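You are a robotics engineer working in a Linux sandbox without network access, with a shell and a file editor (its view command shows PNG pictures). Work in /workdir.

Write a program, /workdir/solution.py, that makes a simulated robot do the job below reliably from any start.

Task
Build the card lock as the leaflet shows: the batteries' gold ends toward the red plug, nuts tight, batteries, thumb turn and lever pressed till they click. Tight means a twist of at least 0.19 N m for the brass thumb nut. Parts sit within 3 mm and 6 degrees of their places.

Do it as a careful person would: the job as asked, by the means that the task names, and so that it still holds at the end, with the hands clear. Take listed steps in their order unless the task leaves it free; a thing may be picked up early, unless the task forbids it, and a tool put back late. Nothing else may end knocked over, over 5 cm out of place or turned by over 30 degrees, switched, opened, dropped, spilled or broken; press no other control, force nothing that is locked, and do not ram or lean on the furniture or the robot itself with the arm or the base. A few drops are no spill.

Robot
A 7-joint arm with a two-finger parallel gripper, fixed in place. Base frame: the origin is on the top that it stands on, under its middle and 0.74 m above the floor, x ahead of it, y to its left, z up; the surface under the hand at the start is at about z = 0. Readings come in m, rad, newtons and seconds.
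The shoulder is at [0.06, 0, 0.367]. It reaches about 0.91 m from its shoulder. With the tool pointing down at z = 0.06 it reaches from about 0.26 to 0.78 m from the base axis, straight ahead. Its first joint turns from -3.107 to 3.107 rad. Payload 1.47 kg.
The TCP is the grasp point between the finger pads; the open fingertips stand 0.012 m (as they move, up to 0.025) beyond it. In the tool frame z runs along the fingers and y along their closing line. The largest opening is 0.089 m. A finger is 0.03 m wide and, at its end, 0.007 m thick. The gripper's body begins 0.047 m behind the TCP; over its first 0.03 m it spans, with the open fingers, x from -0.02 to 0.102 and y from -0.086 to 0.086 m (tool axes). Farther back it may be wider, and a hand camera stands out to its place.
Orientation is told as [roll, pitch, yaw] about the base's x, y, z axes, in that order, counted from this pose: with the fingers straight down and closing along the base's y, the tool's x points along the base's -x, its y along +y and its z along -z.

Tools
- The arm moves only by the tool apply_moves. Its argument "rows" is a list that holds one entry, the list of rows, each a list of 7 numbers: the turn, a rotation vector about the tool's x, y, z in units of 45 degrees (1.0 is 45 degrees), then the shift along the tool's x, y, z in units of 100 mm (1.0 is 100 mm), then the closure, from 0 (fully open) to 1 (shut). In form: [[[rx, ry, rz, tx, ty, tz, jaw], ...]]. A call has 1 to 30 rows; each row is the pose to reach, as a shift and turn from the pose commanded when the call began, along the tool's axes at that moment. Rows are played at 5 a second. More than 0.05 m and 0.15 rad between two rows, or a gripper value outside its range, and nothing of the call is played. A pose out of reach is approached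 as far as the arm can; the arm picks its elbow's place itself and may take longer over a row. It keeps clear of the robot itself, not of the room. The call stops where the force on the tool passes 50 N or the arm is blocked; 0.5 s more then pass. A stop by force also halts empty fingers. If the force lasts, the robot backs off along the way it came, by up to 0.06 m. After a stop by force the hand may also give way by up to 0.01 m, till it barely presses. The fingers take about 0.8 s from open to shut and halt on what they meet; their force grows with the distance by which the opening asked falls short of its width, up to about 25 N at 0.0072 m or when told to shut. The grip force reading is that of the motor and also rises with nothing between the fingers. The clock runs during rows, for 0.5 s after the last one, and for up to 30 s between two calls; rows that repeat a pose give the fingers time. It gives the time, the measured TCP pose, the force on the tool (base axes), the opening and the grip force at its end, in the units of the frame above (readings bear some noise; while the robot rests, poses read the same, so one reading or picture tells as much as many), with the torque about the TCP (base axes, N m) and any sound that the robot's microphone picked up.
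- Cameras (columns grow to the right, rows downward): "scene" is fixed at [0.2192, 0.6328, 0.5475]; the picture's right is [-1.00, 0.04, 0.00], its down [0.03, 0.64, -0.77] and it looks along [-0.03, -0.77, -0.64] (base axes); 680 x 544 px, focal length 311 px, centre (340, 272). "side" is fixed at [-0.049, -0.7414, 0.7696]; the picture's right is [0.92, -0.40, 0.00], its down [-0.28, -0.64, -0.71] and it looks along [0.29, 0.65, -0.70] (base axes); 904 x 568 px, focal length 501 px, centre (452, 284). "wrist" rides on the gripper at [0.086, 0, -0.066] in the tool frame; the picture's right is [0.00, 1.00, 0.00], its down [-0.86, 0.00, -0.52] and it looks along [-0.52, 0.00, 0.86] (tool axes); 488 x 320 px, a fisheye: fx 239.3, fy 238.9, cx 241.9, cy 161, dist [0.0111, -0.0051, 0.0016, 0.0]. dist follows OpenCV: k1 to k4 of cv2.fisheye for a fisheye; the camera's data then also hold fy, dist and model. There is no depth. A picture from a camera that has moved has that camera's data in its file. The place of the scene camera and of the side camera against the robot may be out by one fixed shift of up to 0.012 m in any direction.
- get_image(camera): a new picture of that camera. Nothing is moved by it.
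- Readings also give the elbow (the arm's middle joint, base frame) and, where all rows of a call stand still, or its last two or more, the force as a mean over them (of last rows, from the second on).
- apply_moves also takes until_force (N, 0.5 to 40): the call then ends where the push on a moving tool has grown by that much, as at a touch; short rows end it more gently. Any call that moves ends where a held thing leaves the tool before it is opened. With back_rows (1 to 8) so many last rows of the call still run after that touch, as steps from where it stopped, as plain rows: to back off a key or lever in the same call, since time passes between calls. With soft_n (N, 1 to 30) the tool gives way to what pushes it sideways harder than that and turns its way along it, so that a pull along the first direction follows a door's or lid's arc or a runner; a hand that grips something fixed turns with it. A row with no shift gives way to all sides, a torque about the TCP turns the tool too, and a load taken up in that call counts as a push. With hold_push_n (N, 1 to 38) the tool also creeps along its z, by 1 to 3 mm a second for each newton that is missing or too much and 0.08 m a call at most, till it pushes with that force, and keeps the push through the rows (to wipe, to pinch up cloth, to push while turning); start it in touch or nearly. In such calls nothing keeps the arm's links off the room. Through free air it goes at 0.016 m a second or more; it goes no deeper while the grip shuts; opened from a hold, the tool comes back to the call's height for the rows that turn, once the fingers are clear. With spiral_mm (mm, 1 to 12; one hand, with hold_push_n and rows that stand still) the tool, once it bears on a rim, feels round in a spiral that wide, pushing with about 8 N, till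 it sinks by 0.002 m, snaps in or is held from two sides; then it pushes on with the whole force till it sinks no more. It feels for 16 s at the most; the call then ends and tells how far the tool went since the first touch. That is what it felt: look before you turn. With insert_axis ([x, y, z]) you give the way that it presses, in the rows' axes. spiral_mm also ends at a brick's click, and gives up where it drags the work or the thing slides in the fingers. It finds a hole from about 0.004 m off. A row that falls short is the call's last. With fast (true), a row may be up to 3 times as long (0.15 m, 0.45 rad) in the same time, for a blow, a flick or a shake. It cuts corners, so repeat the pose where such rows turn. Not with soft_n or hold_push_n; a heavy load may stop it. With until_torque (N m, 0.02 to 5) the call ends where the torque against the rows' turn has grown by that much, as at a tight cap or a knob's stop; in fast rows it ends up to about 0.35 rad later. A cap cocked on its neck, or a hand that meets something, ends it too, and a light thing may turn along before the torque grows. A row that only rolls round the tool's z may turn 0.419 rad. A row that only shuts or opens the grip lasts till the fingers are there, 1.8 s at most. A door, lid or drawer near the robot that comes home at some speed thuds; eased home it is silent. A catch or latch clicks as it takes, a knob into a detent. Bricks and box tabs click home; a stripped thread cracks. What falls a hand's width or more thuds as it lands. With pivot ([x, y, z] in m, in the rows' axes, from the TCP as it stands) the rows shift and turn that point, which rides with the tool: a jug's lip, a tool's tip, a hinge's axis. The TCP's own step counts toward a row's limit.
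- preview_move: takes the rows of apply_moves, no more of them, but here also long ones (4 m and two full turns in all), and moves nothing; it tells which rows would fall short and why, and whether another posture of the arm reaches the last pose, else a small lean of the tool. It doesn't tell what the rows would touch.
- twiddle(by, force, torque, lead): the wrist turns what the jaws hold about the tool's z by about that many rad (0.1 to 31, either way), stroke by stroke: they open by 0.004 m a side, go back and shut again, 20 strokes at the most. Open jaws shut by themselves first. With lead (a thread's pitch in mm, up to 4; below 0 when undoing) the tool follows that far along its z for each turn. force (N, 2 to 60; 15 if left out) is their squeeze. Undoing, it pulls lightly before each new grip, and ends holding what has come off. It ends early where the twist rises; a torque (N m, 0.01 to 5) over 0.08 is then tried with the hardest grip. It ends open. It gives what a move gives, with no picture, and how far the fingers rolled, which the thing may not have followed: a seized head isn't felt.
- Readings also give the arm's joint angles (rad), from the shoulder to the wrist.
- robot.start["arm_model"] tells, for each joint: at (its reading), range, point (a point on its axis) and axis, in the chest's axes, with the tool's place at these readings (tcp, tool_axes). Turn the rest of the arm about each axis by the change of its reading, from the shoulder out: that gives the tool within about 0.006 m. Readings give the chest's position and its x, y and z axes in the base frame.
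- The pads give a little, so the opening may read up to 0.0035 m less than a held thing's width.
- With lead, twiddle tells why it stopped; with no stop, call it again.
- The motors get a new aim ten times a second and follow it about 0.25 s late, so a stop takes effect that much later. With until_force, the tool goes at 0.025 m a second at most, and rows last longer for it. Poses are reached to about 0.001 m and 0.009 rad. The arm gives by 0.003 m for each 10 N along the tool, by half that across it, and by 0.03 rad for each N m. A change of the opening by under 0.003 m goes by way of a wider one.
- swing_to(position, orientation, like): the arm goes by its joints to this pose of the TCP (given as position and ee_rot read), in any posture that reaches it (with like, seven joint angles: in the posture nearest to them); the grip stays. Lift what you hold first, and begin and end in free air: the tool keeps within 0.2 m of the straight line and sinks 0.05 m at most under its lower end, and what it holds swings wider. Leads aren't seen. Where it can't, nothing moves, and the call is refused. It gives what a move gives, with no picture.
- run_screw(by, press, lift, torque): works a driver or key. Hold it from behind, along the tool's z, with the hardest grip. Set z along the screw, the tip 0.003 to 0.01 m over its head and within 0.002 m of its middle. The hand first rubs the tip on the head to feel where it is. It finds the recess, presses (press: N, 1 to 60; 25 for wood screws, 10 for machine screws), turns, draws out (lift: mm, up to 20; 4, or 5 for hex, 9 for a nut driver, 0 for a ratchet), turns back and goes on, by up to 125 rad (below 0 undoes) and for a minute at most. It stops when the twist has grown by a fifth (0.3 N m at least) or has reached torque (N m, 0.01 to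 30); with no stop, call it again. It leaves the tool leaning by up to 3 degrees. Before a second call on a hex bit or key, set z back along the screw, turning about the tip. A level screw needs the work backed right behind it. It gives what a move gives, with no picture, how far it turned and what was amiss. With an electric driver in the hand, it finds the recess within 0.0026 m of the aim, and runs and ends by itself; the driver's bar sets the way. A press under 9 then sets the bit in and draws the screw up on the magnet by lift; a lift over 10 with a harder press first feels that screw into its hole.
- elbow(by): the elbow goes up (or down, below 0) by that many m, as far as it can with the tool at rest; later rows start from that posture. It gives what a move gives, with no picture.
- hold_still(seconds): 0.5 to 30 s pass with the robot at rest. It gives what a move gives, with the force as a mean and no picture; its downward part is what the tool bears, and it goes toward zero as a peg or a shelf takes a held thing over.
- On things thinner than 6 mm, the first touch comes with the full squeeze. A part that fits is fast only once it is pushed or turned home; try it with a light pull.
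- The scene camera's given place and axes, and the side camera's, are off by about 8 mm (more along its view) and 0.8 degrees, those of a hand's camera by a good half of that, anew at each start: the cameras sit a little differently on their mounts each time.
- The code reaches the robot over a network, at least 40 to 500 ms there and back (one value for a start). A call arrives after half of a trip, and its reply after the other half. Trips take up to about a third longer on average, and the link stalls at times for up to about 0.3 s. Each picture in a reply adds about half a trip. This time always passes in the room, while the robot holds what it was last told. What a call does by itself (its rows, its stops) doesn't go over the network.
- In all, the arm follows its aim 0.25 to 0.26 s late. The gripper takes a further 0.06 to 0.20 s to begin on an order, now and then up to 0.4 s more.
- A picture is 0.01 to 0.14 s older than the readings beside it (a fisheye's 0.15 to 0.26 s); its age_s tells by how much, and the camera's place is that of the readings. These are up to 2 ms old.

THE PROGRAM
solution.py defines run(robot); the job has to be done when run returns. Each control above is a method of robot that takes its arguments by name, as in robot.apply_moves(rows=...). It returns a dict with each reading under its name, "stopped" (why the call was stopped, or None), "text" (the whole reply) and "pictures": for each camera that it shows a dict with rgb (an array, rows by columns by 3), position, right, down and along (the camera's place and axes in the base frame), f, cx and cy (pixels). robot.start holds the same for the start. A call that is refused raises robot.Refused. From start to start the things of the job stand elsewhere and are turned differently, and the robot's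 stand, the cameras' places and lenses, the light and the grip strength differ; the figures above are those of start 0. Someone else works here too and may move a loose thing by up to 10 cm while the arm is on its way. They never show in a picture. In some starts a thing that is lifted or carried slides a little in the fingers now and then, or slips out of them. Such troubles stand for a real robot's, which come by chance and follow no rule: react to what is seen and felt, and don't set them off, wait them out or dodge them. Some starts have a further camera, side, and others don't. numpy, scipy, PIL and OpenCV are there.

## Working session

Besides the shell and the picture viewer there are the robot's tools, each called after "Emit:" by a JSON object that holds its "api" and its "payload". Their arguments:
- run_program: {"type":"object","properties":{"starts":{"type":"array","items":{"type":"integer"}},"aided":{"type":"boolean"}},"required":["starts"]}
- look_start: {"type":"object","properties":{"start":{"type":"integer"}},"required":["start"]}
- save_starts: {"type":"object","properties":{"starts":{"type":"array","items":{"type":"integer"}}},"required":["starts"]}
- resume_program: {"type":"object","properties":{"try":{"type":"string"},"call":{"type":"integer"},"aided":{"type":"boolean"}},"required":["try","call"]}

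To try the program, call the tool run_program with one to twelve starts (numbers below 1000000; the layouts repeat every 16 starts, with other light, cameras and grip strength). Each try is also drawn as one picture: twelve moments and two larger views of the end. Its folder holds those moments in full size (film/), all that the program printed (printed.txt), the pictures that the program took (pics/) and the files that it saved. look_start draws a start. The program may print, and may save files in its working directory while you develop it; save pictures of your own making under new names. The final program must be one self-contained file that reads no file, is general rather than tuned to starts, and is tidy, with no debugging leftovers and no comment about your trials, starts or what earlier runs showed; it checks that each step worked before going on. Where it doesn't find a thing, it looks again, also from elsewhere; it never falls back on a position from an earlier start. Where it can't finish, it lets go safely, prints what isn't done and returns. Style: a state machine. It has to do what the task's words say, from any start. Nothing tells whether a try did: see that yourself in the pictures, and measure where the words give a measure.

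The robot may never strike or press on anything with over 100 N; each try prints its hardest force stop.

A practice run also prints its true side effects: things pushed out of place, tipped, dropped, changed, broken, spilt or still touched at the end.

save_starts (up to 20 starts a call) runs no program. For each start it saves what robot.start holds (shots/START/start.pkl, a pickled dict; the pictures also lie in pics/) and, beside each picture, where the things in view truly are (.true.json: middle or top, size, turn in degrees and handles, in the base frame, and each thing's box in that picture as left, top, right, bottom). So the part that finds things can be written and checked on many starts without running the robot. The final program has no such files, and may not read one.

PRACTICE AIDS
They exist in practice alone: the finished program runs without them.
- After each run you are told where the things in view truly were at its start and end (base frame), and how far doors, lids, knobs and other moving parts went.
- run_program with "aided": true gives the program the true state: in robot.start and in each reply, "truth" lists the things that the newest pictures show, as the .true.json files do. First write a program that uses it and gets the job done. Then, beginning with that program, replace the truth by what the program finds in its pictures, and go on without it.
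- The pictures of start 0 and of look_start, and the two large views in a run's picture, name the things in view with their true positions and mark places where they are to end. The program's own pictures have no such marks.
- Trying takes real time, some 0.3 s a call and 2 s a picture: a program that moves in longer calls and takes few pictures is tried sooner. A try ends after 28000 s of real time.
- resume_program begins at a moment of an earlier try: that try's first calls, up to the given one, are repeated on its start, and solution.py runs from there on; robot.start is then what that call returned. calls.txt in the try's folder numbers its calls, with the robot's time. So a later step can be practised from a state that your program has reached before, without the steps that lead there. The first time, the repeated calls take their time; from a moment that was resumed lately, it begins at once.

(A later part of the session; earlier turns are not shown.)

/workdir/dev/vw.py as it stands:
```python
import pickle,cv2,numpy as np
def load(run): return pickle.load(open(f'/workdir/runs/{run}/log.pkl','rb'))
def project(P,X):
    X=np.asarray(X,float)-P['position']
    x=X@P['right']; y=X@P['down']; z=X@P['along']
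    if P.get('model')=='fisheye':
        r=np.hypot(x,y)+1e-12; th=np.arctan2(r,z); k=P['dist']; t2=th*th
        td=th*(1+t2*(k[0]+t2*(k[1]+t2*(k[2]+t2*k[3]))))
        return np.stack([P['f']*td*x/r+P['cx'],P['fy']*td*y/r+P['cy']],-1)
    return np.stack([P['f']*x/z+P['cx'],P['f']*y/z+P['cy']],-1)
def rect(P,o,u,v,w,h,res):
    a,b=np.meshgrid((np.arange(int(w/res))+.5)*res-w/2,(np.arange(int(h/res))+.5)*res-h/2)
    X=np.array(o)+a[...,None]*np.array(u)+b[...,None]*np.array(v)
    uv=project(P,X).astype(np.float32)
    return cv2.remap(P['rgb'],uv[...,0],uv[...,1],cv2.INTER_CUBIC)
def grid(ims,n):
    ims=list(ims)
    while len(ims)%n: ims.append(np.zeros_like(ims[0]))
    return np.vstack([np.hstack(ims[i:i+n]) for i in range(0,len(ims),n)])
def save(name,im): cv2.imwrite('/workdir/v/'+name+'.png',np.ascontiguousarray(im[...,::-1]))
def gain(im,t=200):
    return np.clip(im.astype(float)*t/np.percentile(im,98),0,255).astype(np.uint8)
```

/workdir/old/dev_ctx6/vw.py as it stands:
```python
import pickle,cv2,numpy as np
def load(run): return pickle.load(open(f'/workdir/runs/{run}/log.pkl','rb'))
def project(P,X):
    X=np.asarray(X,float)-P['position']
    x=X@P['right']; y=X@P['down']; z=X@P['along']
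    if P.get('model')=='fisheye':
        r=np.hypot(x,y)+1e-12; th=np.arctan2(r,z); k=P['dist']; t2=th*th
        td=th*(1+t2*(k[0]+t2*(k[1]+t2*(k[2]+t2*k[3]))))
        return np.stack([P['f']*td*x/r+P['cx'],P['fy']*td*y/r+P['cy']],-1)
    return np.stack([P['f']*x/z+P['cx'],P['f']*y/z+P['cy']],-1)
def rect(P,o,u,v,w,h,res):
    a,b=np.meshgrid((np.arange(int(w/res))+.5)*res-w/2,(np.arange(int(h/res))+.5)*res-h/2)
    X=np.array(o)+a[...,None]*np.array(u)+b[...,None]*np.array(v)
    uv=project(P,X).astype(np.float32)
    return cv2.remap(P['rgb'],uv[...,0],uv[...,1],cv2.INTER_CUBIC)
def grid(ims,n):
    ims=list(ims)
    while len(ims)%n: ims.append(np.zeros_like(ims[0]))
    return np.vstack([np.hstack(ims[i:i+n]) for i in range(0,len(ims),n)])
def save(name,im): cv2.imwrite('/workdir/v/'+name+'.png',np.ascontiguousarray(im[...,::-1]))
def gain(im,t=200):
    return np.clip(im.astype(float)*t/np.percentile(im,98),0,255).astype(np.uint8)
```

Emit:
{"api": "run_program", "payload": {"starts": [242,244,252,253,254,255,256,257,258,259,260,261]}}

```text
start 242: the program ran to its end; ended at 2091 s after 1019 calls; force stops 0; side effects: none; picture: runs/050_start242/film.png
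truly, at the start (base frame, m): square spindle middle [0.186, -0.46, 0.027], turned -90.0 degrees; brass cam middle [0.168, -0.547, 0.006], turned 172.0 degrees; motor unit middle [0.104, -0.462, 0.009], turned 103.0 degrees; reader board middle [0.069, 0.245, 0.007], turned 142.0 degrees; battery holder middle [0.179, 0.079, 0.009], turned -92.0 degrees; lock cover middle [0.383, -0.198, 0.014], turned -92.0 degrees; blue battery middle [0.226, 0.112, 0.007], turned 125.0 degrees; blue battery middle [0.372, 0.003, 0.007], turned -157.0 degrees; blue battery middle [0.151, -0.058, 0.007], turned -126.0 degrees; blue battery middle [0.436, 0.107, 0.007], turned -61.0 degrees; brass thumb nut middle [0.222, 0.257, 0.007], turned -37.0 degrees; brass thumb nut middle [0.363, -0.5, 0.007], turned -143.0 degrees; thumb turn middle [0.133, -0.361, 0.014], turned 74.0 degrees; lever handle middle [0.47, -0.57, 0.02], turned -100.0 degrees
truly, at the end (base frame, m): square spindle middle [0.226, -0.3, 0.07], turned -91.0 degrees; brass cam middle [0.227, -0.301, 0.064], turned 176.0 degrees; motor unit middle [0.226, -0.25, 0.056], turned 90.0 degrees; battery holder middle [0.226, -0.126, 0.056], turned -90.0 degrees; lock cover middle [0.226, -0.2, 0.06], turned -90.0 degrees; blue battery middle [0.211, -0.153, 0.058], turned -90.0 degrees; blue battery middle [0.241, -0.099, 0.058], turned -90.0 degrees; blue battery middle [0.241, -0.153, 0.058], turned -90.0 degrees; blue battery middle [0.211, -0.099, 0.058], turned -90.0 degrees; brass thumb nut middle [0.226, -0.057, 0.081], turned 114.0 degrees; brass thumb nut middle [0.226, -0.343, 0.081], turned 174.0 degrees; thumb turn middle [0.226, -0.25, 0.088], turned 90.0 degrees; lever handle middle [0.276, -0.3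, 0.094], turned -90.0 degrees; leaflet middle [0.538, -0.215, 0.133], turned -90.0 degrees
Setback: the part slipped out of the fingers
The lock is built.

start 244: the program ran to its end; ended at 1346 s after 693 calls; force stops 0; side effects: none; picture: runs/050_start244/film.png
truly, at the start (base frame, m): square spindle middle [0.236, -0.41, 0.027], turned -90.0 degrees; brass cam middle [0.083, -0.329, 0.006], turned -32.0 degrees; motor unit middle [0.232, -0.577, 0.009], turned -25.0 degrees; reader board middle [0.482, 0.227, 0.007], turned -174.0 degrees; battery holder middle [0.19, 0.06, 0.009], turned 64.0 degrees; lock cover middle [0.395, -0.167, 0.014], turned -93.0 degrees; blue battery middle [0.39, 0.021, 0.007], turned 1.0 degrees; blue battery middle [0.207, 0.225, 0.007], turned 110.0 degrees; blue battery middle [0.509, 0.105, 0.007], turned -132.0 degrees; blue battery middle [0.238, 0.381, 0.007], turned 14.0 degrees; brass thumb nut middle [0.514, 0.162, 0.007], turned -91.0 degrees; brass thumb nut middle [0.318, -0.444, 0.007], turned 51.0 degrees; thumb turn middle [0.104, -0.462, 0.014], turned -60.0 degrees; lever handle middle [0.416, -0.519, 0.02], turned 24.0 degrees
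truly, at the end (base frame, m): square spindle middle [0.276, -0.25, 0.07], turned -92.0 degrees; brass cam middle [0.275, -0.25, 0.064], turned -2.0 degrees; motor unit middle [0.276, -0.201, 0.056], turned 90.0 degrees; reader board middle [0.277, -0.158, 0.059], turned -90.0 degrees; battery holder middle [0.276, -0.076, 0.056], turned -90.0 degrees; lock cover middle [0.276, -0.15, 0.06], turned -90.0 degrees; blue battery middle [0.261, -0.049, 0.058], turned -90.0 degrees; blue battery middle [0.261, -0.103, 0.058], turned -90.0 degrees; blue battery middle [0.291, -0.103, 0.058], turned -90.0 degrees; blue battery middle [0.291, -0.049, 0.058], turned -90.0 degrees; brass thumb nut middle [0.276, -0.007, 0.081], turned -110.0 degrees; brass thumb nut middle [0.276, -0.293, 0.081], turned 23.0 degrees; thumb turn middle [0.276, -0.2, 0.088], turned -90.0 degrees; lever handle middle [0.327, -0.25, 0.094], turned -90.0 degrees; leaflet middle [0.584, -0.154, 0.133], turned -89.0 degrees
The lock is built.

start 252: the program ran to its end; ended at 1693 s after 780 calls; force stops 0; side effects: none; picture: runs/050_start252/film.png
truly, at the start (base frame, m): square spindle middle [0.018, -0.315, 0.027], turned -135.0 degrees; brass cam middle [-0.211, -0.364, 0.006], turned -88.0 degrees; motor unit middle [0.142, -0.446, 0.009], turned 103.0 degrees; reader board middle [0.338, 0.185, 0.007], turned -89.0 degrees; battery holder middle [0.407, 0.037, 0.009], turned 7.0 degrees; lock cover middle [0.272, -0.275, 0.014], turned 42.0 degrees; blue battery middle [0.603, -0.103, 0.007], turned -164.0 degrees; blue battery middle [0.547, -0.055, 0.007], turned -152.0 degrees; blue battery middle [0.68, -0.081, 0.007], turned 119.0 degrees; blue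 battery middle [0.593, 0.107, 0.007], turned -8.0 degrees; brass thumb nut middle [0.498, 0.1, 0.007], turned 135.0 degrees; brass thumb nut middle [-0.006, -0.169, 0.007], turned -115.0 degrees; thumb turn middle [0.036, -0.443, 0.014], turned -84.0 degrees; lever handle middle [0.067, -0.578, 0.02], turned 10.0 degrees; leaflet middle [0.443, -0.349, 0.133], turned -131.0 degrees
truly, at the end (base frame, m): square spindle middle [0.16, -0.231, 0.07], turned -133.0 degrees; motor unit middle [0.195, -0.196, 0.056], turned 45.0 degrees; reader board middle [0.225, -0.165, 0.059], turned -135.0 degrees; battery holder middle [0.283, -0.107, 0.056], turned -135.0 degrees; lock cover middle [0.231, -0.16, 0.06], turned -135.0 degrees; blue battery middle [0.275, -0.137, 0.058], turned -135.0 degrees; blue battery middle [0.292, -0.077, 0.058], turned -135.0 degrees; blue battery middle [0.253, -0.116, 0.058], turned -135.0 degrees; blue battery middle [0.313, -0.099, 0.058], turned -134.0 degrees; brass thumb nut middle [0.332, -0.059, 0.081], turned 98.0 degrees; brass thumb nut middle [0.129, -0.261, 0.081], turned -109.0 degrees; thumb turn middle [0.195, -0.195, 0.088], turned 45.0 degrees; lever handle middle [0.196, -0.266, 0.094], turned -135.0 degrees; leaflet middle [0.443, -0.349, 0.133], turned -131.0 degrees
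Setback: the part slipped out of the fingers
The lock is built.

start 253: the program ran to its end; ended at 1275 s after 597 calls; force stops 0; side effects: none; picture: runs/050_start253/film.png
truly, at the start (base frame, m): square spindle middle [0.089, -0.245, 0.027], turned -135.0 degrees; brass cam middle [0.15, -0.281, 0.006], turned -145.0 degrees; motor unit middle [0.063, -0.411, 0.009], turned 117.0 degrees; reader board middle [0.486, 0.257, 0.007], turned 31.0 degrees; battery holder middle [0.469, 0.128, 0.009], turned 88.0 degrees; lock cover middle [0.322, -0.227, 0.014], turned -138.0 degrees; blue battery middle [0.785, 0.144, 0.007], turned 144.0 degrees; blue battery middle [0.647, 0.207, 0.007], turned -50.0 degrees; blue battery middle [0.68, 0.074, 0.007], turned 179.0 degrees; blue battery middle [0.255, 0.118, 0.007], turned -134.0 degrees; brass thumb nut middle [0.663, 0.139, 0.007], turned -35.0 degrees; brass thumb nut middle [-0.003, -0.424, 0.007], turned -32.0 degrees; thumb turn middle [0.169, -0.389, 0.014], turned -47.0 degrees; lever handle middle [0.035, -0.273, 0.02], turned 24.0 degrees; leaflet middle [0.507, -0.267, 0.133], turned -135.0 degrees
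truly, at the end (base frame, m): square spindle middle [0.231, -0.16, 0.07], turned -134.0 degrees; brass cam middle [0.231, -0.159, 0.064], turned -134.0 degrees; motor unit middle [0.266, -0.125, 0.056], turned -135.0 degrees; reader board middle [0.296, -0.094, 0.059], turned -135.0 degrees; battery holder middle [0.354, -0.036, 0.056], turned -135.0 degrees; lock cover middle [0.301, -0.089, 0.06], turned -135.0 degrees; blue battery middle [0.346, -0.066, 0.058], turned -135.0 degrees; blue battery middle [0.324, -0.045, 0.058], turned -135.0 degrees; blue battery middle [0.384, -0.028, 0.058], turned -135.0 degrees; blue battery middle [0.363, -0.007, 0.058], turned -135.0 degrees; brass thumb nut middle [0.2, -0.19, 0.081], turned -106.0 degrees; brass thumb nut middle [0.402, 0.012, 0.081], turned 44.0 degrees; thumb turn middle [0.266, -0.125, 0.088], turned 45.0 degrees; lever handle middle [0.266, -0.196, 0.094], turned -135.0 degrees; leaflet middle [0.507, -0.267, 0.133], turned -135.0 degrees
The lock is built.

start 254: the program ran to its end; ended at 1388 s after 697 calls; force stops 0; side effects: none; picture: runs/050_start254/film.png
truly, at the start (base frame, m): square spindle middle [0.236, -0.11, 0.027], turned -90.0 degrees; brass cam middle [0.529, -0.101, 0.006], turned 48.0 degrees; motor unit middle [0.17, -0.082, 0.009], turned -134.0 degrees; reader board middle [0.354, 0.573, 0.007], turned 87.0 degrees; battery holder middle [0.154, 0.456, 0.009], turned -62.0 degrees; lock cover middle [0.378, 0.179, 0.014], turned -92.0 degrees; blue battery middle [0.464, 0.266, 0.007], turned -112.0 degrees; blue battery middle [0.489, 0.493, 0.007], turned 57.0 degrees; blue battery middle [0.157, 0.361, 0.007], turned -153.0 degrees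; blue battery middle [0.212, 0.57, 0.007], turned -132.0 degrees; brass thumb nut middle [0.106, 0.56, 0.007], turned -45.0 degrees; brass thumb nut middle [0.314, -0.35, 0.007], turned 169.0 degrees; thumb turn middle [0.187, -0.27, 0.014], turned -106.0 degrees; lever handle middle [0.391, -0.156, 0.02], turned -143.0 degrees
truly, at the end (base frame, m): square spindle middle [0.276, 0.05, 0.07], turned -90.0 degrees; brass cam middle [0.277, 0.05, 0.064], turned 87.0 degrees; motor unit middle [0.276, 0.1, 0.056], turned -90.0 degrees; reader board middle [0.276, 0.143, 0.059], turned -90.0 degrees; battery holder middle [0.276, 0.224, 0.056], turned -90.0 degrees; lock cover middle [0.276, 0.15, 0.06], turned -90.0 degrees; blue battery middle [0.261, 0.251, 0.058], turned -90.0 degrees; blue battery middle [0.291, 0.196, 0.058], turned -89.0 degrees; blue battery middle [0.261, 0.196, 0.058], turned -90.0 degrees; blue battery middle [0.291, 0.251, 0.058], turned -90.0 degrees; brass thumb nut middle [0.276, 0.293, 0.081], turned -102.0 degrees; brass thumb nut middle [0.276, 0.007, 0.081], turned -145.0 degrees; thumb turn middle [0.276, 0.1, 0.088], turned -90.0 degrees; lever handle middle [0.327, 0.05, 0.094], turned -90.0 degrees; leaflet middle [0.593, 0.157, 0.133], turned -91.0 degrees
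The lock is built.

start 255: the program ran to its end; ended at 1880 s after 969 calls; force stops 0; side effects: none; picture: runs/050_start255/film.png
truly, at the start (base frame, m): square spindle middle [0.236, -0.41, 0.027], turned -90.0 degrees; brass cam middle [0.136, -0.241, 0.006], turned -29.0 degrees; motor unit middle [0.166, -0.527, 0.009], turned -37.0 degrees; reader board middle [0.479, 0.156, 0.007], turned -138.0 degrees; battery holder middle [0.192, 0.144, 0.009], turned -67.0 degrees; lock cover middle [0.41, -0.21, 0.014], turned -88.0 degrees; blue battery middle [0.486, 0.242, 0.007], turned -155.0 degrees; blue battery middle [0.263, 0.215, 0.007], turned -97.0 degrees; blue battery middle [0.384, 0.307, 0.007], turned 155.0 degrees; blue battery middle [0.201, 0.365, 0.007], turned -53.0 degrees; brass thumb nut middle [0.365, 0.362, 0.007], turned -44.0 degrees; brass thumb nut middle [0.34, -0.543, 0.007], turned -110.0 degrees; thumb turn middle [0.29, -0.382, 0.014], turned 155.0 degrees; lever handle middle [0.507, -0.424, 0.02], turned -175.0 degrees; leaflet middle [0.583, -0.122, 0.133], turned -92.0 degrees
truly, at the end (base frame, m): square spindle middle [0.276, -0.25, 0.07], turned -90.0 degrees; brass cam middle [0.276, -0.25, 0.064], turned 0.0 degrees; motor unit middle [0.276, -0.2, 0.056], turned -90.0 degrees; reader board middle [0.276, -0.159, 0.059], turned -90.0 degrees; battery holder middle [0.276, -0.076, 0.056], turned -90.0 degrees; lock cover middle [0.276, -0.15, 0.06], turned -90.0 degrees; blue battery middle [0.291, -0.103, 0.058], turned -91.0 degrees; blue battery middle [0.261, -0.103, 0.058], turned -90.0 degrees; blue battery middle [0.261, -0.048, 0.058], turned -90.0 degrees; blue battery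 middle [0.291, -0.048, 0.058], turned -90.0 degrees; brass thumb nut middle [0.276, -0.293, 0.081], turned -171.0 degrees; brass thumb nut middle [0.276, -0.007, 0.081], turned -69.0 degrees; thumb turn middle [0.276, -0.2, 0.088], turned 90.0 degrees; lever handle middle [0.326, -0.249, 0.094], turned -90.0 degrees; leaflet middle [0.583, -0.122, 0.133], turned -92.0 degrees
Setback: the part slipped out of the fingers
Setback: the part slipped out of the fingers
The lock is built.

start 256: the program ran to its end; ended at 1599 s after 749 calls; force stops 0; side effects: none; picture: runs/050_start256/film.png
truly, at the start (base frame, m): square spindle middle [0.236, -0.31, 0.027], turned -90.0 degrees; brass cam middle [0.211, -0.373, 0.006], turned 2.0 degrees; motor unit middle [0.146, -0.501, 0.009], turned -99.0 degrees; reader board middle [0.28, 0.424, 0.007], turned 78.0 degrees; battery holder middle [0.198, 0.288, 0.009], turned 173.0 degrees; lock cover middle [0.419, -0.046, 0.014], turned -93.0 degrees; blue battery middle [0.479, 0.322, 0.007], turned 132.0 degrees; blue battery middle [0.44, 0.17, 0.007], turned -67.0 degrees; blue battery middle [0.084, 0.323, 0.007], turned -54.0 degrees; blue battery middle [0.187, 0.188, 0.007], turned 134.0 degrees; brass thumb nut middle [0.328, 0.155, 0.007], turned 45.0 degrees; brass thumb nut middle [0.152, -0.114, 0.007], turned -12.0 degrees; thumb turn middle [0.224, -0.471, 0.014], turned -150.0 degrees; lever handle middle [0.4, -0.387, 0.02], turned -128.0 degrees; leaflet middle [0.598, -0.005, 0.133], turned -90.0 degrees
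truly, at the end (base frame, m): square spindle middle [0.276, -0.15, 0.07], turned -90.0 degrees; brass cam middle [0.276, -0.15, 0.064], turned 1.0 degrees; motor unit middle [0.277, -0.1, 0.056], turned -89.0 degrees; reader board middle [0.276, -0.058, 0.059], turned -90.0 degrees; battery holder middle [0.276, 0.025, 0.056], turned -90.0 degrees; lock cover middle [0.276, -0.05, 0.06], turned -90.0 degrees; blue battery middle [0.261, 0.052, 0.058], turned -90.0 degrees; blue battery middle [0.261, -0.003, 0.058], turned -90.0 degrees; blue battery middle [0.291, -0.003, 0.058], turned -90.0 degrees; brass thumb nut middle [0.276, 0.093, 0.081], turned 21.0 degrees; brass thumb nut middle [0.276, -0.193, 0.081], turned -21.0 degrees; thumb turn middle [0.276, -0.1, 0.088], turned -90.0 degrees; lever handle middle [0.326, -0.15, 0.094], turned -90.0 degrees; leaflet middle [0.598, -0.005, 0.133], turned -90.0 degrees
Setback: the part slipped out of the fingers
The lock is built.

start 257: the program ran to its end; ended at 1488 s after 706 calls; force stops 0; side effects: none; picture: runs/050_start257/film.png
truly, at the start (base frame, m): square spindle middle [0.236, -0.41, 0.027], turned -90.0 degrees; brass cam middle [0.44, -0.645, 0.006], turned -97.0 degrees; motor unit middle [0.176, -0.364, 0.009], turned -8.0 degrees; reader board middle [0.198, 0.358, 0.007], turned 165.0 degrees; battery holder middle [0.235, 0.226, 0.009], turned -71.0 degrees; lock cover middle [0.396, -0.162, 0.014], turned 87.0 degrees; blue battery middle [0.313, 0.246, 0.007], turned 64.0 degrees; blue battery middle [0.329, 0.148, 0.011], turned -17.0 degrees; blue battery middle [0.463, 0.168, 0.007], turned 83.0 degrees; blue battery middle [0.426, 0.259, 0.007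], turned 89.0 degrees; brass thumb nut middle [0.488, 0.226, 0.007], turned 9.0 degrees; brass thumb nut middle [0.111, -0.541, 0.007], turned -128.0 degrees; thumb turn middle [0.235, -0.603, 0.014], turned -63.0 degrees; lever handle middle [0.39, -0.493, 0.02], turned 73.0 degrees; leaflet middle [0.567, -0.146, 0.133], turned -86.0 degrees
truly, at the end (base frame, m): square spindle middle [0.276, -0.25, 0.07], turned -91.0 degrees; brass cam middle [0.276, -0.25, 0.064], turned -92.0 degrees; motor unit middle [0.276, -0.201, 0.056], turned 90.0 degrees; battery holder middle [0.276, -0.077, 0.056], turned -90.0 degrees; lock cover middle [0.276, -0.151, 0.06], turned -90.0 degrees; blue battery middle [0.261, -0.049, 0.058], turned -90.0 degrees; blue battery middle [0.291, -0.104, 0.058], turned -90.0 degrees; blue battery middle [0.291, -0.049, 0.058], turned -90.0 degrees; blue battery middle [0.261, -0.104, 0.058], turned -90.0 degrees; brass thumb nut middle [0.276, -0.007, 0.081], turned -21.0 degrees; brass thumb nut middle [0.276, -0.293, 0.081], turned -112.0 degrees; thumb turn middle [0.276, -0.201, 0.088], turned -90.0 degrees; lever handle middle [0.326, -0.251, 0.094], turned -90.0 degrees; leaflet middle [0.567, -0.146, 0.133], turned -86.0 degrees
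The lock is built.

start 258: the program ran to its end; ended at 2494 s after 994 calls; force stops 0; side effects: none; picture: runs/050_start258/film.png
truly, at the start (base frame, m): square spindle middle [0.186, -0.46, 0.027], turned -90.0 degrees; brass cam middle [0.168, -0.547, 0.006], turned 172.0 degrees; motor unit middle [0.104, -0.462, 0.009], turned 103.0 degrees; reader board middle [0.069, 0.245, 0.007], turned 142.0 degrees; battery holder middle [0.179, 0.079, 0.009], turned -92.0 degrees; lock cover middle [0.383, -0.198, 0.014], turned -92.0 degrees; blue battery middle [0.226, 0.112, 0.007], turned 125.0 degrees; blue battery middle [0.372, 0.003, 0.007], turned -157.0 degrees; blue battery middle [0.151, -0.058, 0.007], turned -126.0 degrees; blue battery middle [0.436, 0.107, 0.007], turned -61.0 degrees; brass thumb nut middle [0.222, 0.257, 0.007], turned -37.0 degrees; brass thumb nut middle [0.363, -0.5, 0.007], turned -143.0 degrees; thumb turn middle [0.133, -0.361, 0.014], turned 74.0 degrees; lever handle middle [0.47, -0.57, 0.02], turned -100.0 degrees; leaflet middle [0.538, -0.215, 0.133], turned -90.0 degrees
truly, at the end (base frame, m): square spindle middle [0.226, -0.3, 0.07], turned -90.0 degrees; brass cam middle [0.226, -0.3, 0.064], turned 180.0 degrees; motor unit middle [0.226, -0.251, 0.056], turned 90.0 degrees; battery holder middle [0.226, -0.127, 0.056], turned -90.0 degrees; lock cover middle [0.226, -0.2, 0.06], turned -90.0 degrees; blue battery middle [0.211, -0.154, 0.058], turned -90.0 degrees; blue battery middle [0.241, -0.099, 0.058], turned -90.0 degrees; blue battery middle [0.241, -0.154, 0.058], turned -90.0 degrees; blue battery middle [0.211, -0.099, 0.058], turned -91.0 degrees; brass thumb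 nut middle [0.226, -0.057, 0.081], turned 15.0 degrees; brass thumb nut middle [0.226, -0.343, 0.081], turned 176.0 degrees; thumb turn middle [0.226, -0.25, 0.088], turned 90.0 degrees; lever handle middle [0.276, -0.3, 0.094], turned -90.0 degrees; leaflet middle [0.538, -0.215, 0.133], turned -90.0 degrees
Setback: the part slipped out of the fingers
Setback: the hand was stopped: stopped in row 1: the force on the tool changed by as much as was asked; the commanded pose now lies on the row's line, as far along as the tool got
Setback: the part slipped out of the fingers
Setback: the lever isn't on its seat
The lock is built.

start 259: the program ran to its end; ended at 1527 s after 737 calls; force stops 0; side effects: none; picture: runs/050_start259/film.png
truly, at the start (base frame, m): square spindle middle [0.236, -0.46, 0.027], turned -90.0 degrees; brass cam middle [0.078, -0.255, 0.006], turned -167.0 degrees; motor unit middle [0.373, -0.617, 0.009], turned 157.0 degrees; reader board middle [0.466, 0.139, 0.007], turned -113.0 degrees; battery holder middle [0.201, 0.065, 0.009], turned -63.0 degrees; lock cover middle [0.429, -0.218, 0.014], turned -89.0 degrees; blue battery middle [0.425, 0.3, 0.007], turned -115.0 degrees; blue battery middle [0.316, 0.264, 0.007], turned -76.0 degrees; blue battery middle [0.166, 0.203, 0.007], turned -68.0 degrees; blue battery middle [0.288, 0.326, 0.007], turned -140.0 degrees; brass thumb nut middle [0.367, 0.229, 0.007], turned 53.0 degrees; brass thumb nut middle [0.132, -0.39, 0.007], turned 144.0 degrees; thumb turn middle [0.272, -0.601, 0.014], turned -159.0 degrees; lever handle middle [0.346, -0.439, 0.02], turned 17.0 degrees
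truly, at the end (base frame, m): square spindle middle [0.276, -0.3, 0.07], turned -90.0 degrees; brass cam middle [0.276, -0.301, 0.064], turned -178.0 degrees; motor unit middle [0.276, -0.251, 0.056], turned 90.0 degrees; reader board middle [0.275, -0.209, 0.059], turned -90.0 degrees; battery holder middle [0.276, -0.126, 0.056], turned -90.0 degrees; lock cover middle [0.276, -0.2, 0.06], turned -90.0 degrees; blue battery middle [0.292, -0.099, 0.058], turned -91.0 degrees; blue battery middle [0.262, -0.099, 0.058], turned -91.0 degrees; blue battery middle [0.291, -0.153, 0.058], turned -90.0 degrees; blue battery middle [0.261, -0.153, 0.058], turned -90.0 degrees; brass thumb nut middle [0.276, -0.057, 0.081], turned -5.0 degrees; brass thumb nut middle [0.276, -0.343, 0.081], turned 146.0 degrees; thumb turn middle [0.276, -0.25, 0.088], turned -90.0 degrees; lever handle middle [0.326, -0.3, 0.094], turned -90.0 degrees; leaflet middle [0.597, -0.222, 0.133], turned -89.0 degrees
Setback: the part slipped out of the fingers
Setback: the part slipped out of the fingers
The lock is built.

start 260: the program ran to its end; ended at 1564 s after 727 calls; force stops 0; side effects: none; picture: runs/050_start260/film.png
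truly, at the start (base frame, m): square spindle middle [0.236, -0.41, 0.027], turned -90.0 degrees; brass cam middle [0.083, -0.329, 0.006], turned -32.0 degrees; motor unit middle [0.232, -0.577, 0.009], turned -25.0 degrees; reader board middle [0.482, 0.227, 0.007], turned -174.0 degrees; battery holder middle [0.19, 0.06, 0.009], turned 64.0 degrees; lock cover middle [0.395, -0.167, 0.014], turned -93.0 degrees; blue battery middle [0.39, 0.021, 0.007], turned 1.0 degrees; blue battery middle [0.207, 0.225, 0.007], turned 110.0 degrees; blue battery middle [0.509, 0.105, 0.007], turned -132.0 degrees; blue battery middle [0.238, 0.381, 0.007], turned 14.0 degrees; brass thumb nut middle [0.514, 0.162, 0.007], turned -91.0 degrees; brass thumb nut middle [0.318, -0.444, 0.007], turned 51.0 degrees; thumb turn middle [0.104, -0.462, 0.014], turned -60.0 degrees; lever handle middle [0.416, -0.519, 0.02], turned 24.0 degrees; leaflet middle [0.584, -0.154, 0.133], turned -89.0 degrees
truly, at the end (base frame, m): square spindle middle [0.276, -0.25, 0.07], turned -89.0 degrees; brass cam middle [0.276, -0.25, 0.064], turned 1.0 degrees; motor unit middle [0.275, -0.2, 0.056], turned 89.0 degrees; reader board middle [0.275, -0.158, 0.059], turned -90.0 degrees; battery holder middle [0.276, -0.076, 0.056], turned -90.0 degrees; lock cover middle [0.276, -0.15, 0.06], turned -90.0 degrees; blue battery middle [0.261, -0.049, 0.058], turned -90.0 degrees; blue battery middle [0.261, -0.103, 0.058], turned -90.0 degrees; blue battery middle [0.291, -0.103, 0.058], turned -90.0 degrees; blue battery middle [0.291, -0.049, 0.058], turned -90.0 degrees; brass thumb nut middle [0.276, -0.007, 0.081], turned -74.0 degrees; brass thumb nut middle [0.276, -0.293, 0.081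], turned 25.0 degrees; thumb turn middle [0.276, -0.2, 0.088], turned -90.0 degrees; lever handle middle [0.326, -0.251, 0.094], turned -90.0 degrees; leaflet middle [0.584, -0.154, 0.133], turned -89.0 degrees
Setback: the part slipped out of the fingers
The lock is built.

start 261: the program ran to its end; ended at 1344 s after 689 calls; force stops 0; side effects: none; picture: runs/050_start261/film.png
truly, at the start (base frame, m): square spindle middle [0.236, -0.36, 0.027], turned -90.0 degrees; brass cam middle [0.504, -0.398, 0.006], turned 23.0 degrees; motor unit middle [0.088, -0.524, 0.009], turned -66.0 degrees; reader board middle [0.507, 0.335, 0.007], turned 168.0 degrees; battery holder middle [0.237, 0.31, 0.009], turned 96.0 degrees; lock cover middle [0.407, -0.137, 0.014], turned 81.0 degrees; blue battery middle [0.243, 0.144, 0.007], turned -22.0 degrees; blue battery middle [0.151, 0.237, 0.007], turned 137.0 degrees; blue battery middle [0.465, 0.225, 0.007], turned -124.0 degrees; blue battery middle [0.162, -0.129, 0.007], turned 29.0 degrees; brass thumb nut middle [0.425, 0.096, 0.007], turned 128.0 degrees; brass thumb nut middle [0.348, -0.615, 0.007], turned -97.0 degrees; thumb turn middle [0.099, -0.261, 0.014], turned -66.0 degrees; lever handle middle [0.219, -0.444, 0.02], turned -74.0 degrees; leaflet middle [0.587, -0.069, 0.133], turned -90.0 degrees
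truly, at the end (base frame, m): square spindle middle [0.276, -0.2, 0.07], turned -90.0 degrees; brass cam middle [0.275, -0.2, 0.064], turned -1.0 degrees; motor unit middle [0.276, -0.15, 0.056], turned -90.0 degrees; reader board middle [0.277, -0.108, 0.059], turned -90.0 degrees; battery holder middle [0.276, -0.026, 0.056], turned -90.0 degrees; lock cover middle [0.276, -0.1, 0.06], turned -90.0 degrees; blue battery middle [0.291, 0.001, 0.058], turned -89.0 degrees; blue battery middle [0.261, 0.001, 0.058], turned -90.0 degrees; blue battery middle [0.291, -0.053, 0.058], turned -90.0 degrees; brass thumb nut middle [0.276, 0.043, 0.081], turned 115.0 degrees; brass thumb nut middle [0.276, -0.243, 0.081], turned -112.0 degrees; thumb turn middle [0.276, -0.15, 0.088], turned -90.0 degrees; lever handle middle [0.326, -0.2, 0.094], turned -90.0 degrees; leaflet middle [0.587, -0.069, 0.133], turned -90.0 degrees
The lock is built.
```

```bash
cd /workdir; cat dev/t112.py
```

```text
import sys,glob,json
exec(open('/workdir/dev/vw.py').read())
L={8:(276,-250,-90),9:(226,-150,-90),10:(276,-150,-90),11:(276,150,-90),12:(231,-160,-135),13:(302,-89,-135),14:(276,150,-90),15:(276,-150,-90),0:(276,-50,-90),1:(276,-150,-90),2:(226,-200,-90),3:(276,-200,-90)}
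for k in (4,5,6,7):
    for f in glob.glob(f'/workdir/shots/{k}/**/*.true.json',recursive=True):
        pass
ims=[]
for run in sys.argv[1:]:
    s=int(run.split('start')[1]); x,y,yaw=L[s%16]; a=np.radians(yaw)
    u=np.array([np.cos(a),np.sin(a),0]); v=np.array([np.sin(a),-np.cos(a),0]); o=np.array([x,y,0])/1e3
    def pic(f):
        P={k:(np.array(w) if isinstance(w,list) else w) for k,w in json.load(open(f[:-3]+'json')).items()}
        P['rgb']=cv2.imread(f)[...,::-1]; return P
    files=sorted(glob.glob(f'/workdir/runs/{run}/pics/*_wrist.png'),key=lambda f:int(f.split('/')[-1].split('_')[0]))
    good=[]
    for f in files:
        P=pic(f); d=o+[0,0,.05]-P['position']
        if .19<np.linalg.norm(d)<.3 and d@P['along']/np.linalg.norm(d)>.93: good.append((f,P))
    def blue(P):
        im=rect(P,o+[0,0,.06]-.074*u,u,v,.112,.052,.001).astype(float); b=(im[...,2]>1.35*im[...,0])&(im[...,2]>45)
        return min(b[r,c].mean() for r in (slice(0,26),slice(26,52)) for c in (slice(0,56),slice(56,112)))
    opened=[g for g in good if blue(g[1])>.1]
    top=lambda gs:max(gs,key=lambda g:-(o+[0,0,.05]-g[1]['position'])[2]/np.linalg.norm(o+[0,0,.05]-g[1]['position']))
    row=[]
    for g,z in((top(opened[-3:]),.058),(top(good[-3:]),.08)):
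        im=gain(rect(g[1],o+[0,0,z],u,v,.36,.085,.0006)); im=np.ascontiguousarray(im)
        cv2.putText(im,f"{s} #{g[0].split('/')[-1][:4]}",(3,12),0,.45,(255,255,0),1); row.append(im)
    ims+=row
save('a',grid(ims,2))
```

```bash
cd /workdir && sed -i 's/^L={8:/L={4:(276,-150,-90),5:(276,-100,-90),6:(276,-150,-90),7:(276,-200,-90),8:/' dev/t112.py && python3 dev/t112.py 050_start242 050_start244 050_start25{2,3,4,5} && cp v/a.png v/b.png && python3 dev/t112.py 050_start25{6,7,8,9} 050_start26{0,1} && cp v/a.png v/c.png && python3 - <<'E'
import cv2,glob,numpy as np
ims=[]
for s in (242,244,*range(252,262)):
    fs=sorted(glob.glob(f'runs/050_start{s}/pics/*_wrist.png'),key=lambda f:int(f.split('/')[-1].split('_')[0]))
    im=cv2.imread(fs[-1]);cv2.putText(im,str(s),(60,310),0,.7,(0,255,255),2);ims.append(im)
cv2.imwrite('v/d.png',np.vstack([np.hstack(ims[i:i+3]) for i in range(0,12,3)]))
E
for s in 242 244 252 253 254 255 256 257 258 259 260 261; do echo -n "$s:$(grep -c twiddle runs/050_start$s/calls.txt) "; cmp -s runs/050_start$s/solution.py solution.py || echo differs; done
```

```text
242:5 244:4 252:5 253:6 254:5 255:4 256:6 257:5 258:5 259:5 260:5 261:4 
```

View /workdir/v/b.png

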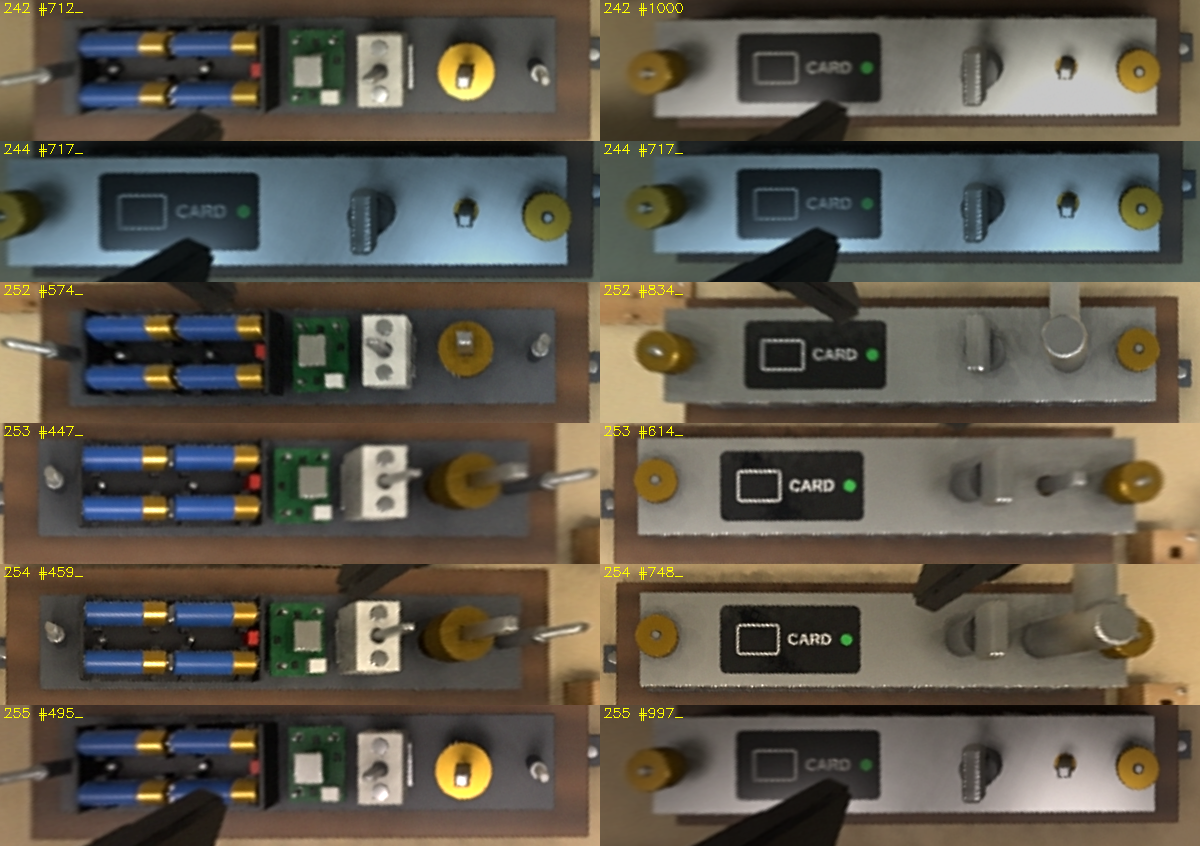

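View /workdir/v/c.png

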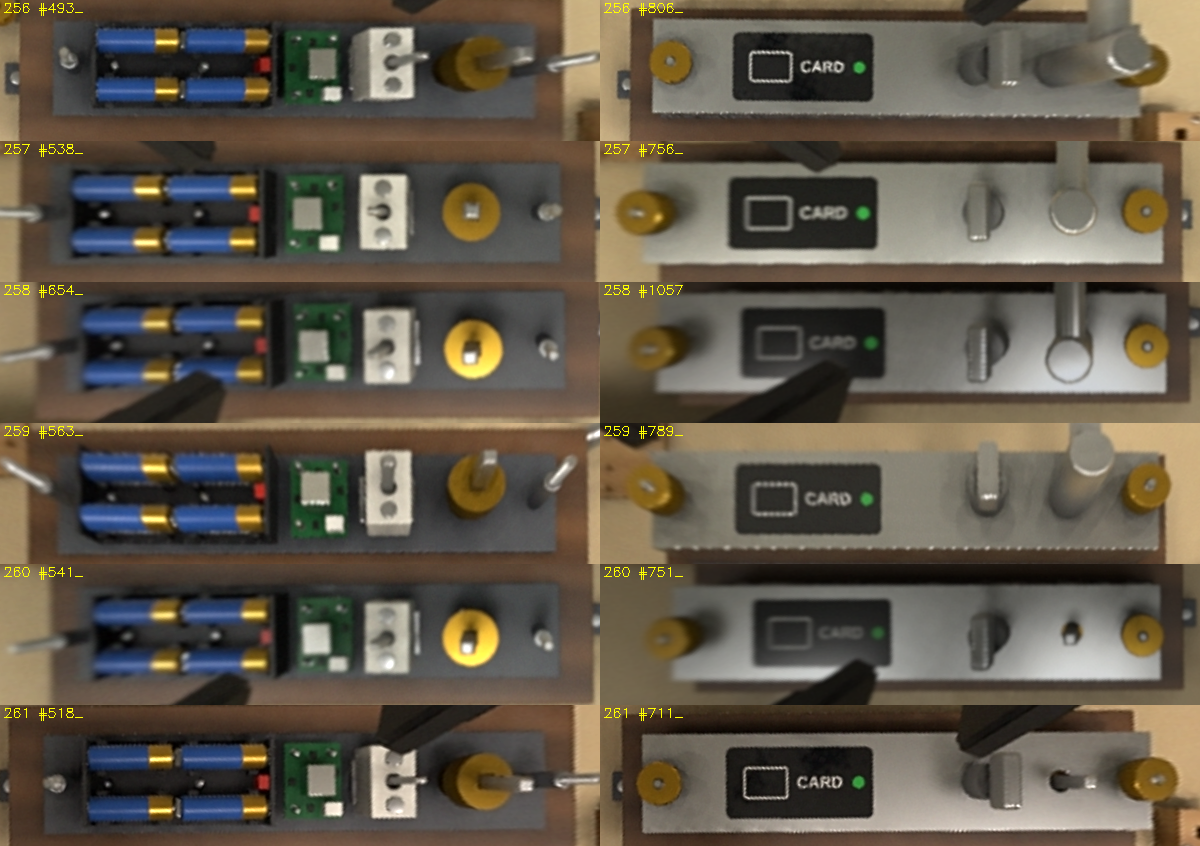

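View /workdir/v/d.png

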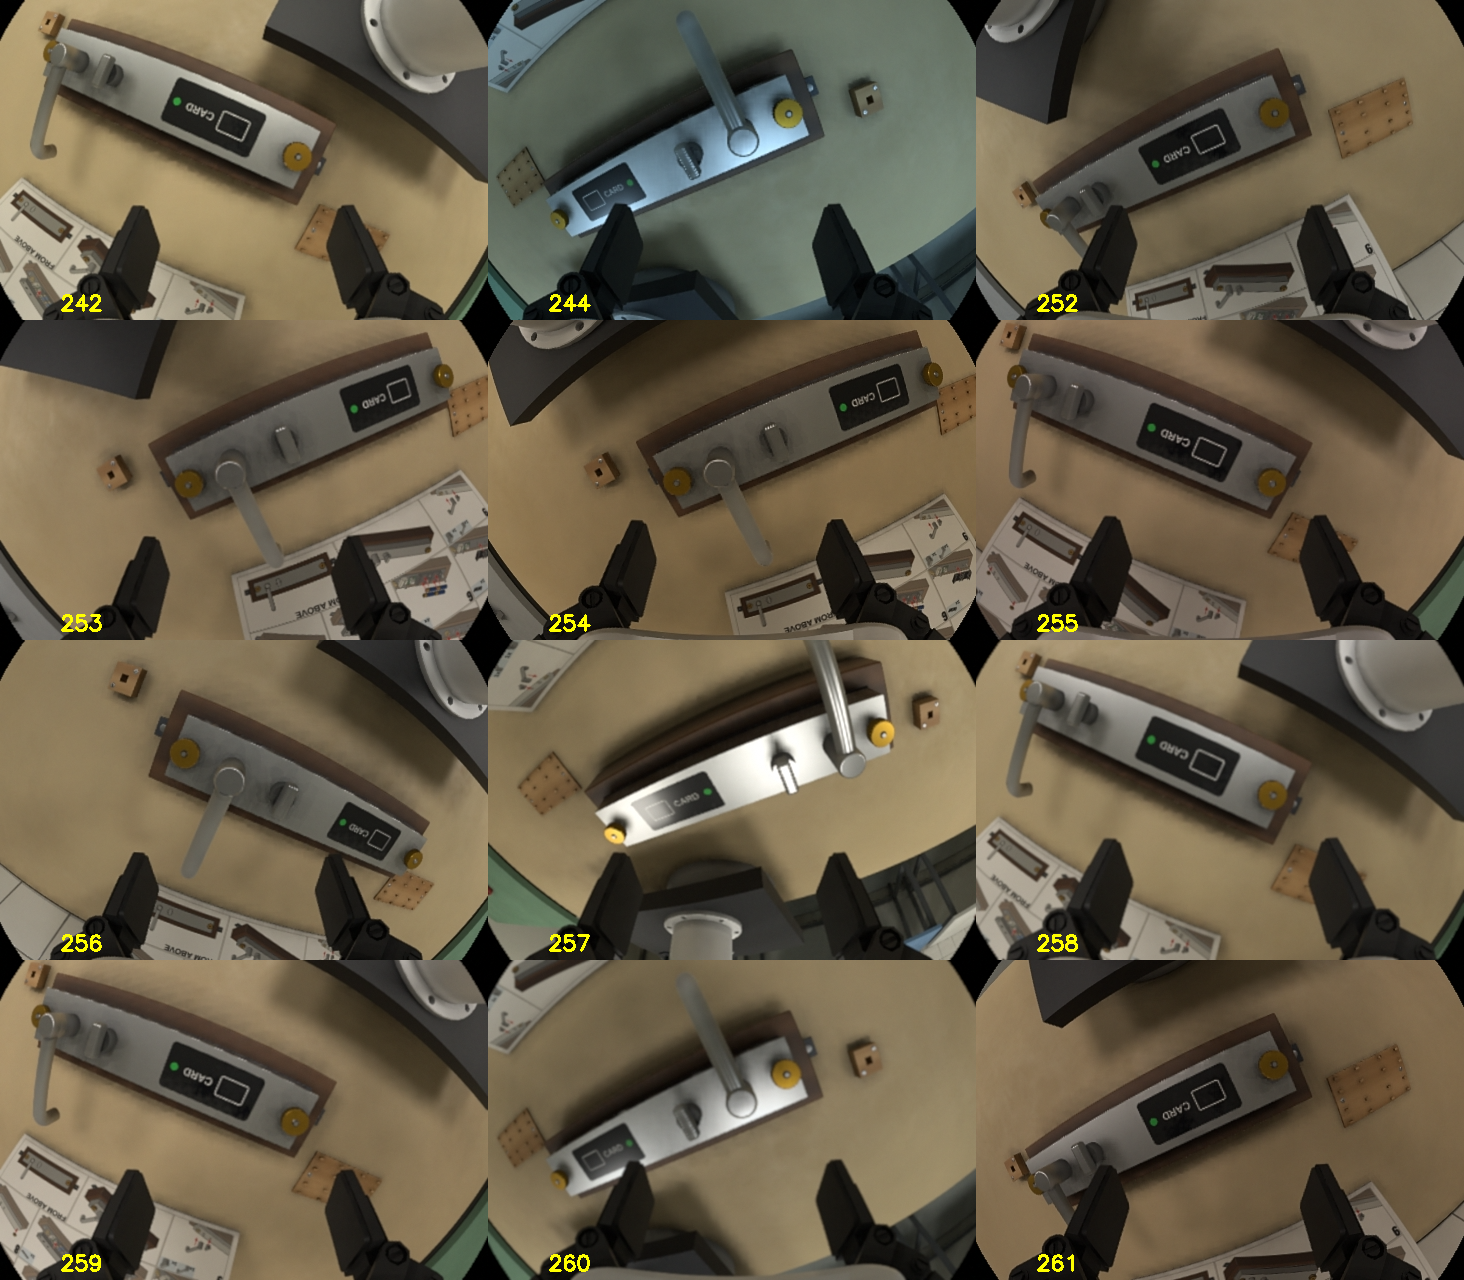

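```bash
cd /workdir && cmp solution.py old/final_050.py && echo identical && python3 -m py_compile solution.py && echo compiles && wc solution.py && grep -nE "open\(|truth|pickle|np\.load|imread|imwrite" solution.py | head
```

```text
identical
compiles
  2298  15267 120707 solution.py
```

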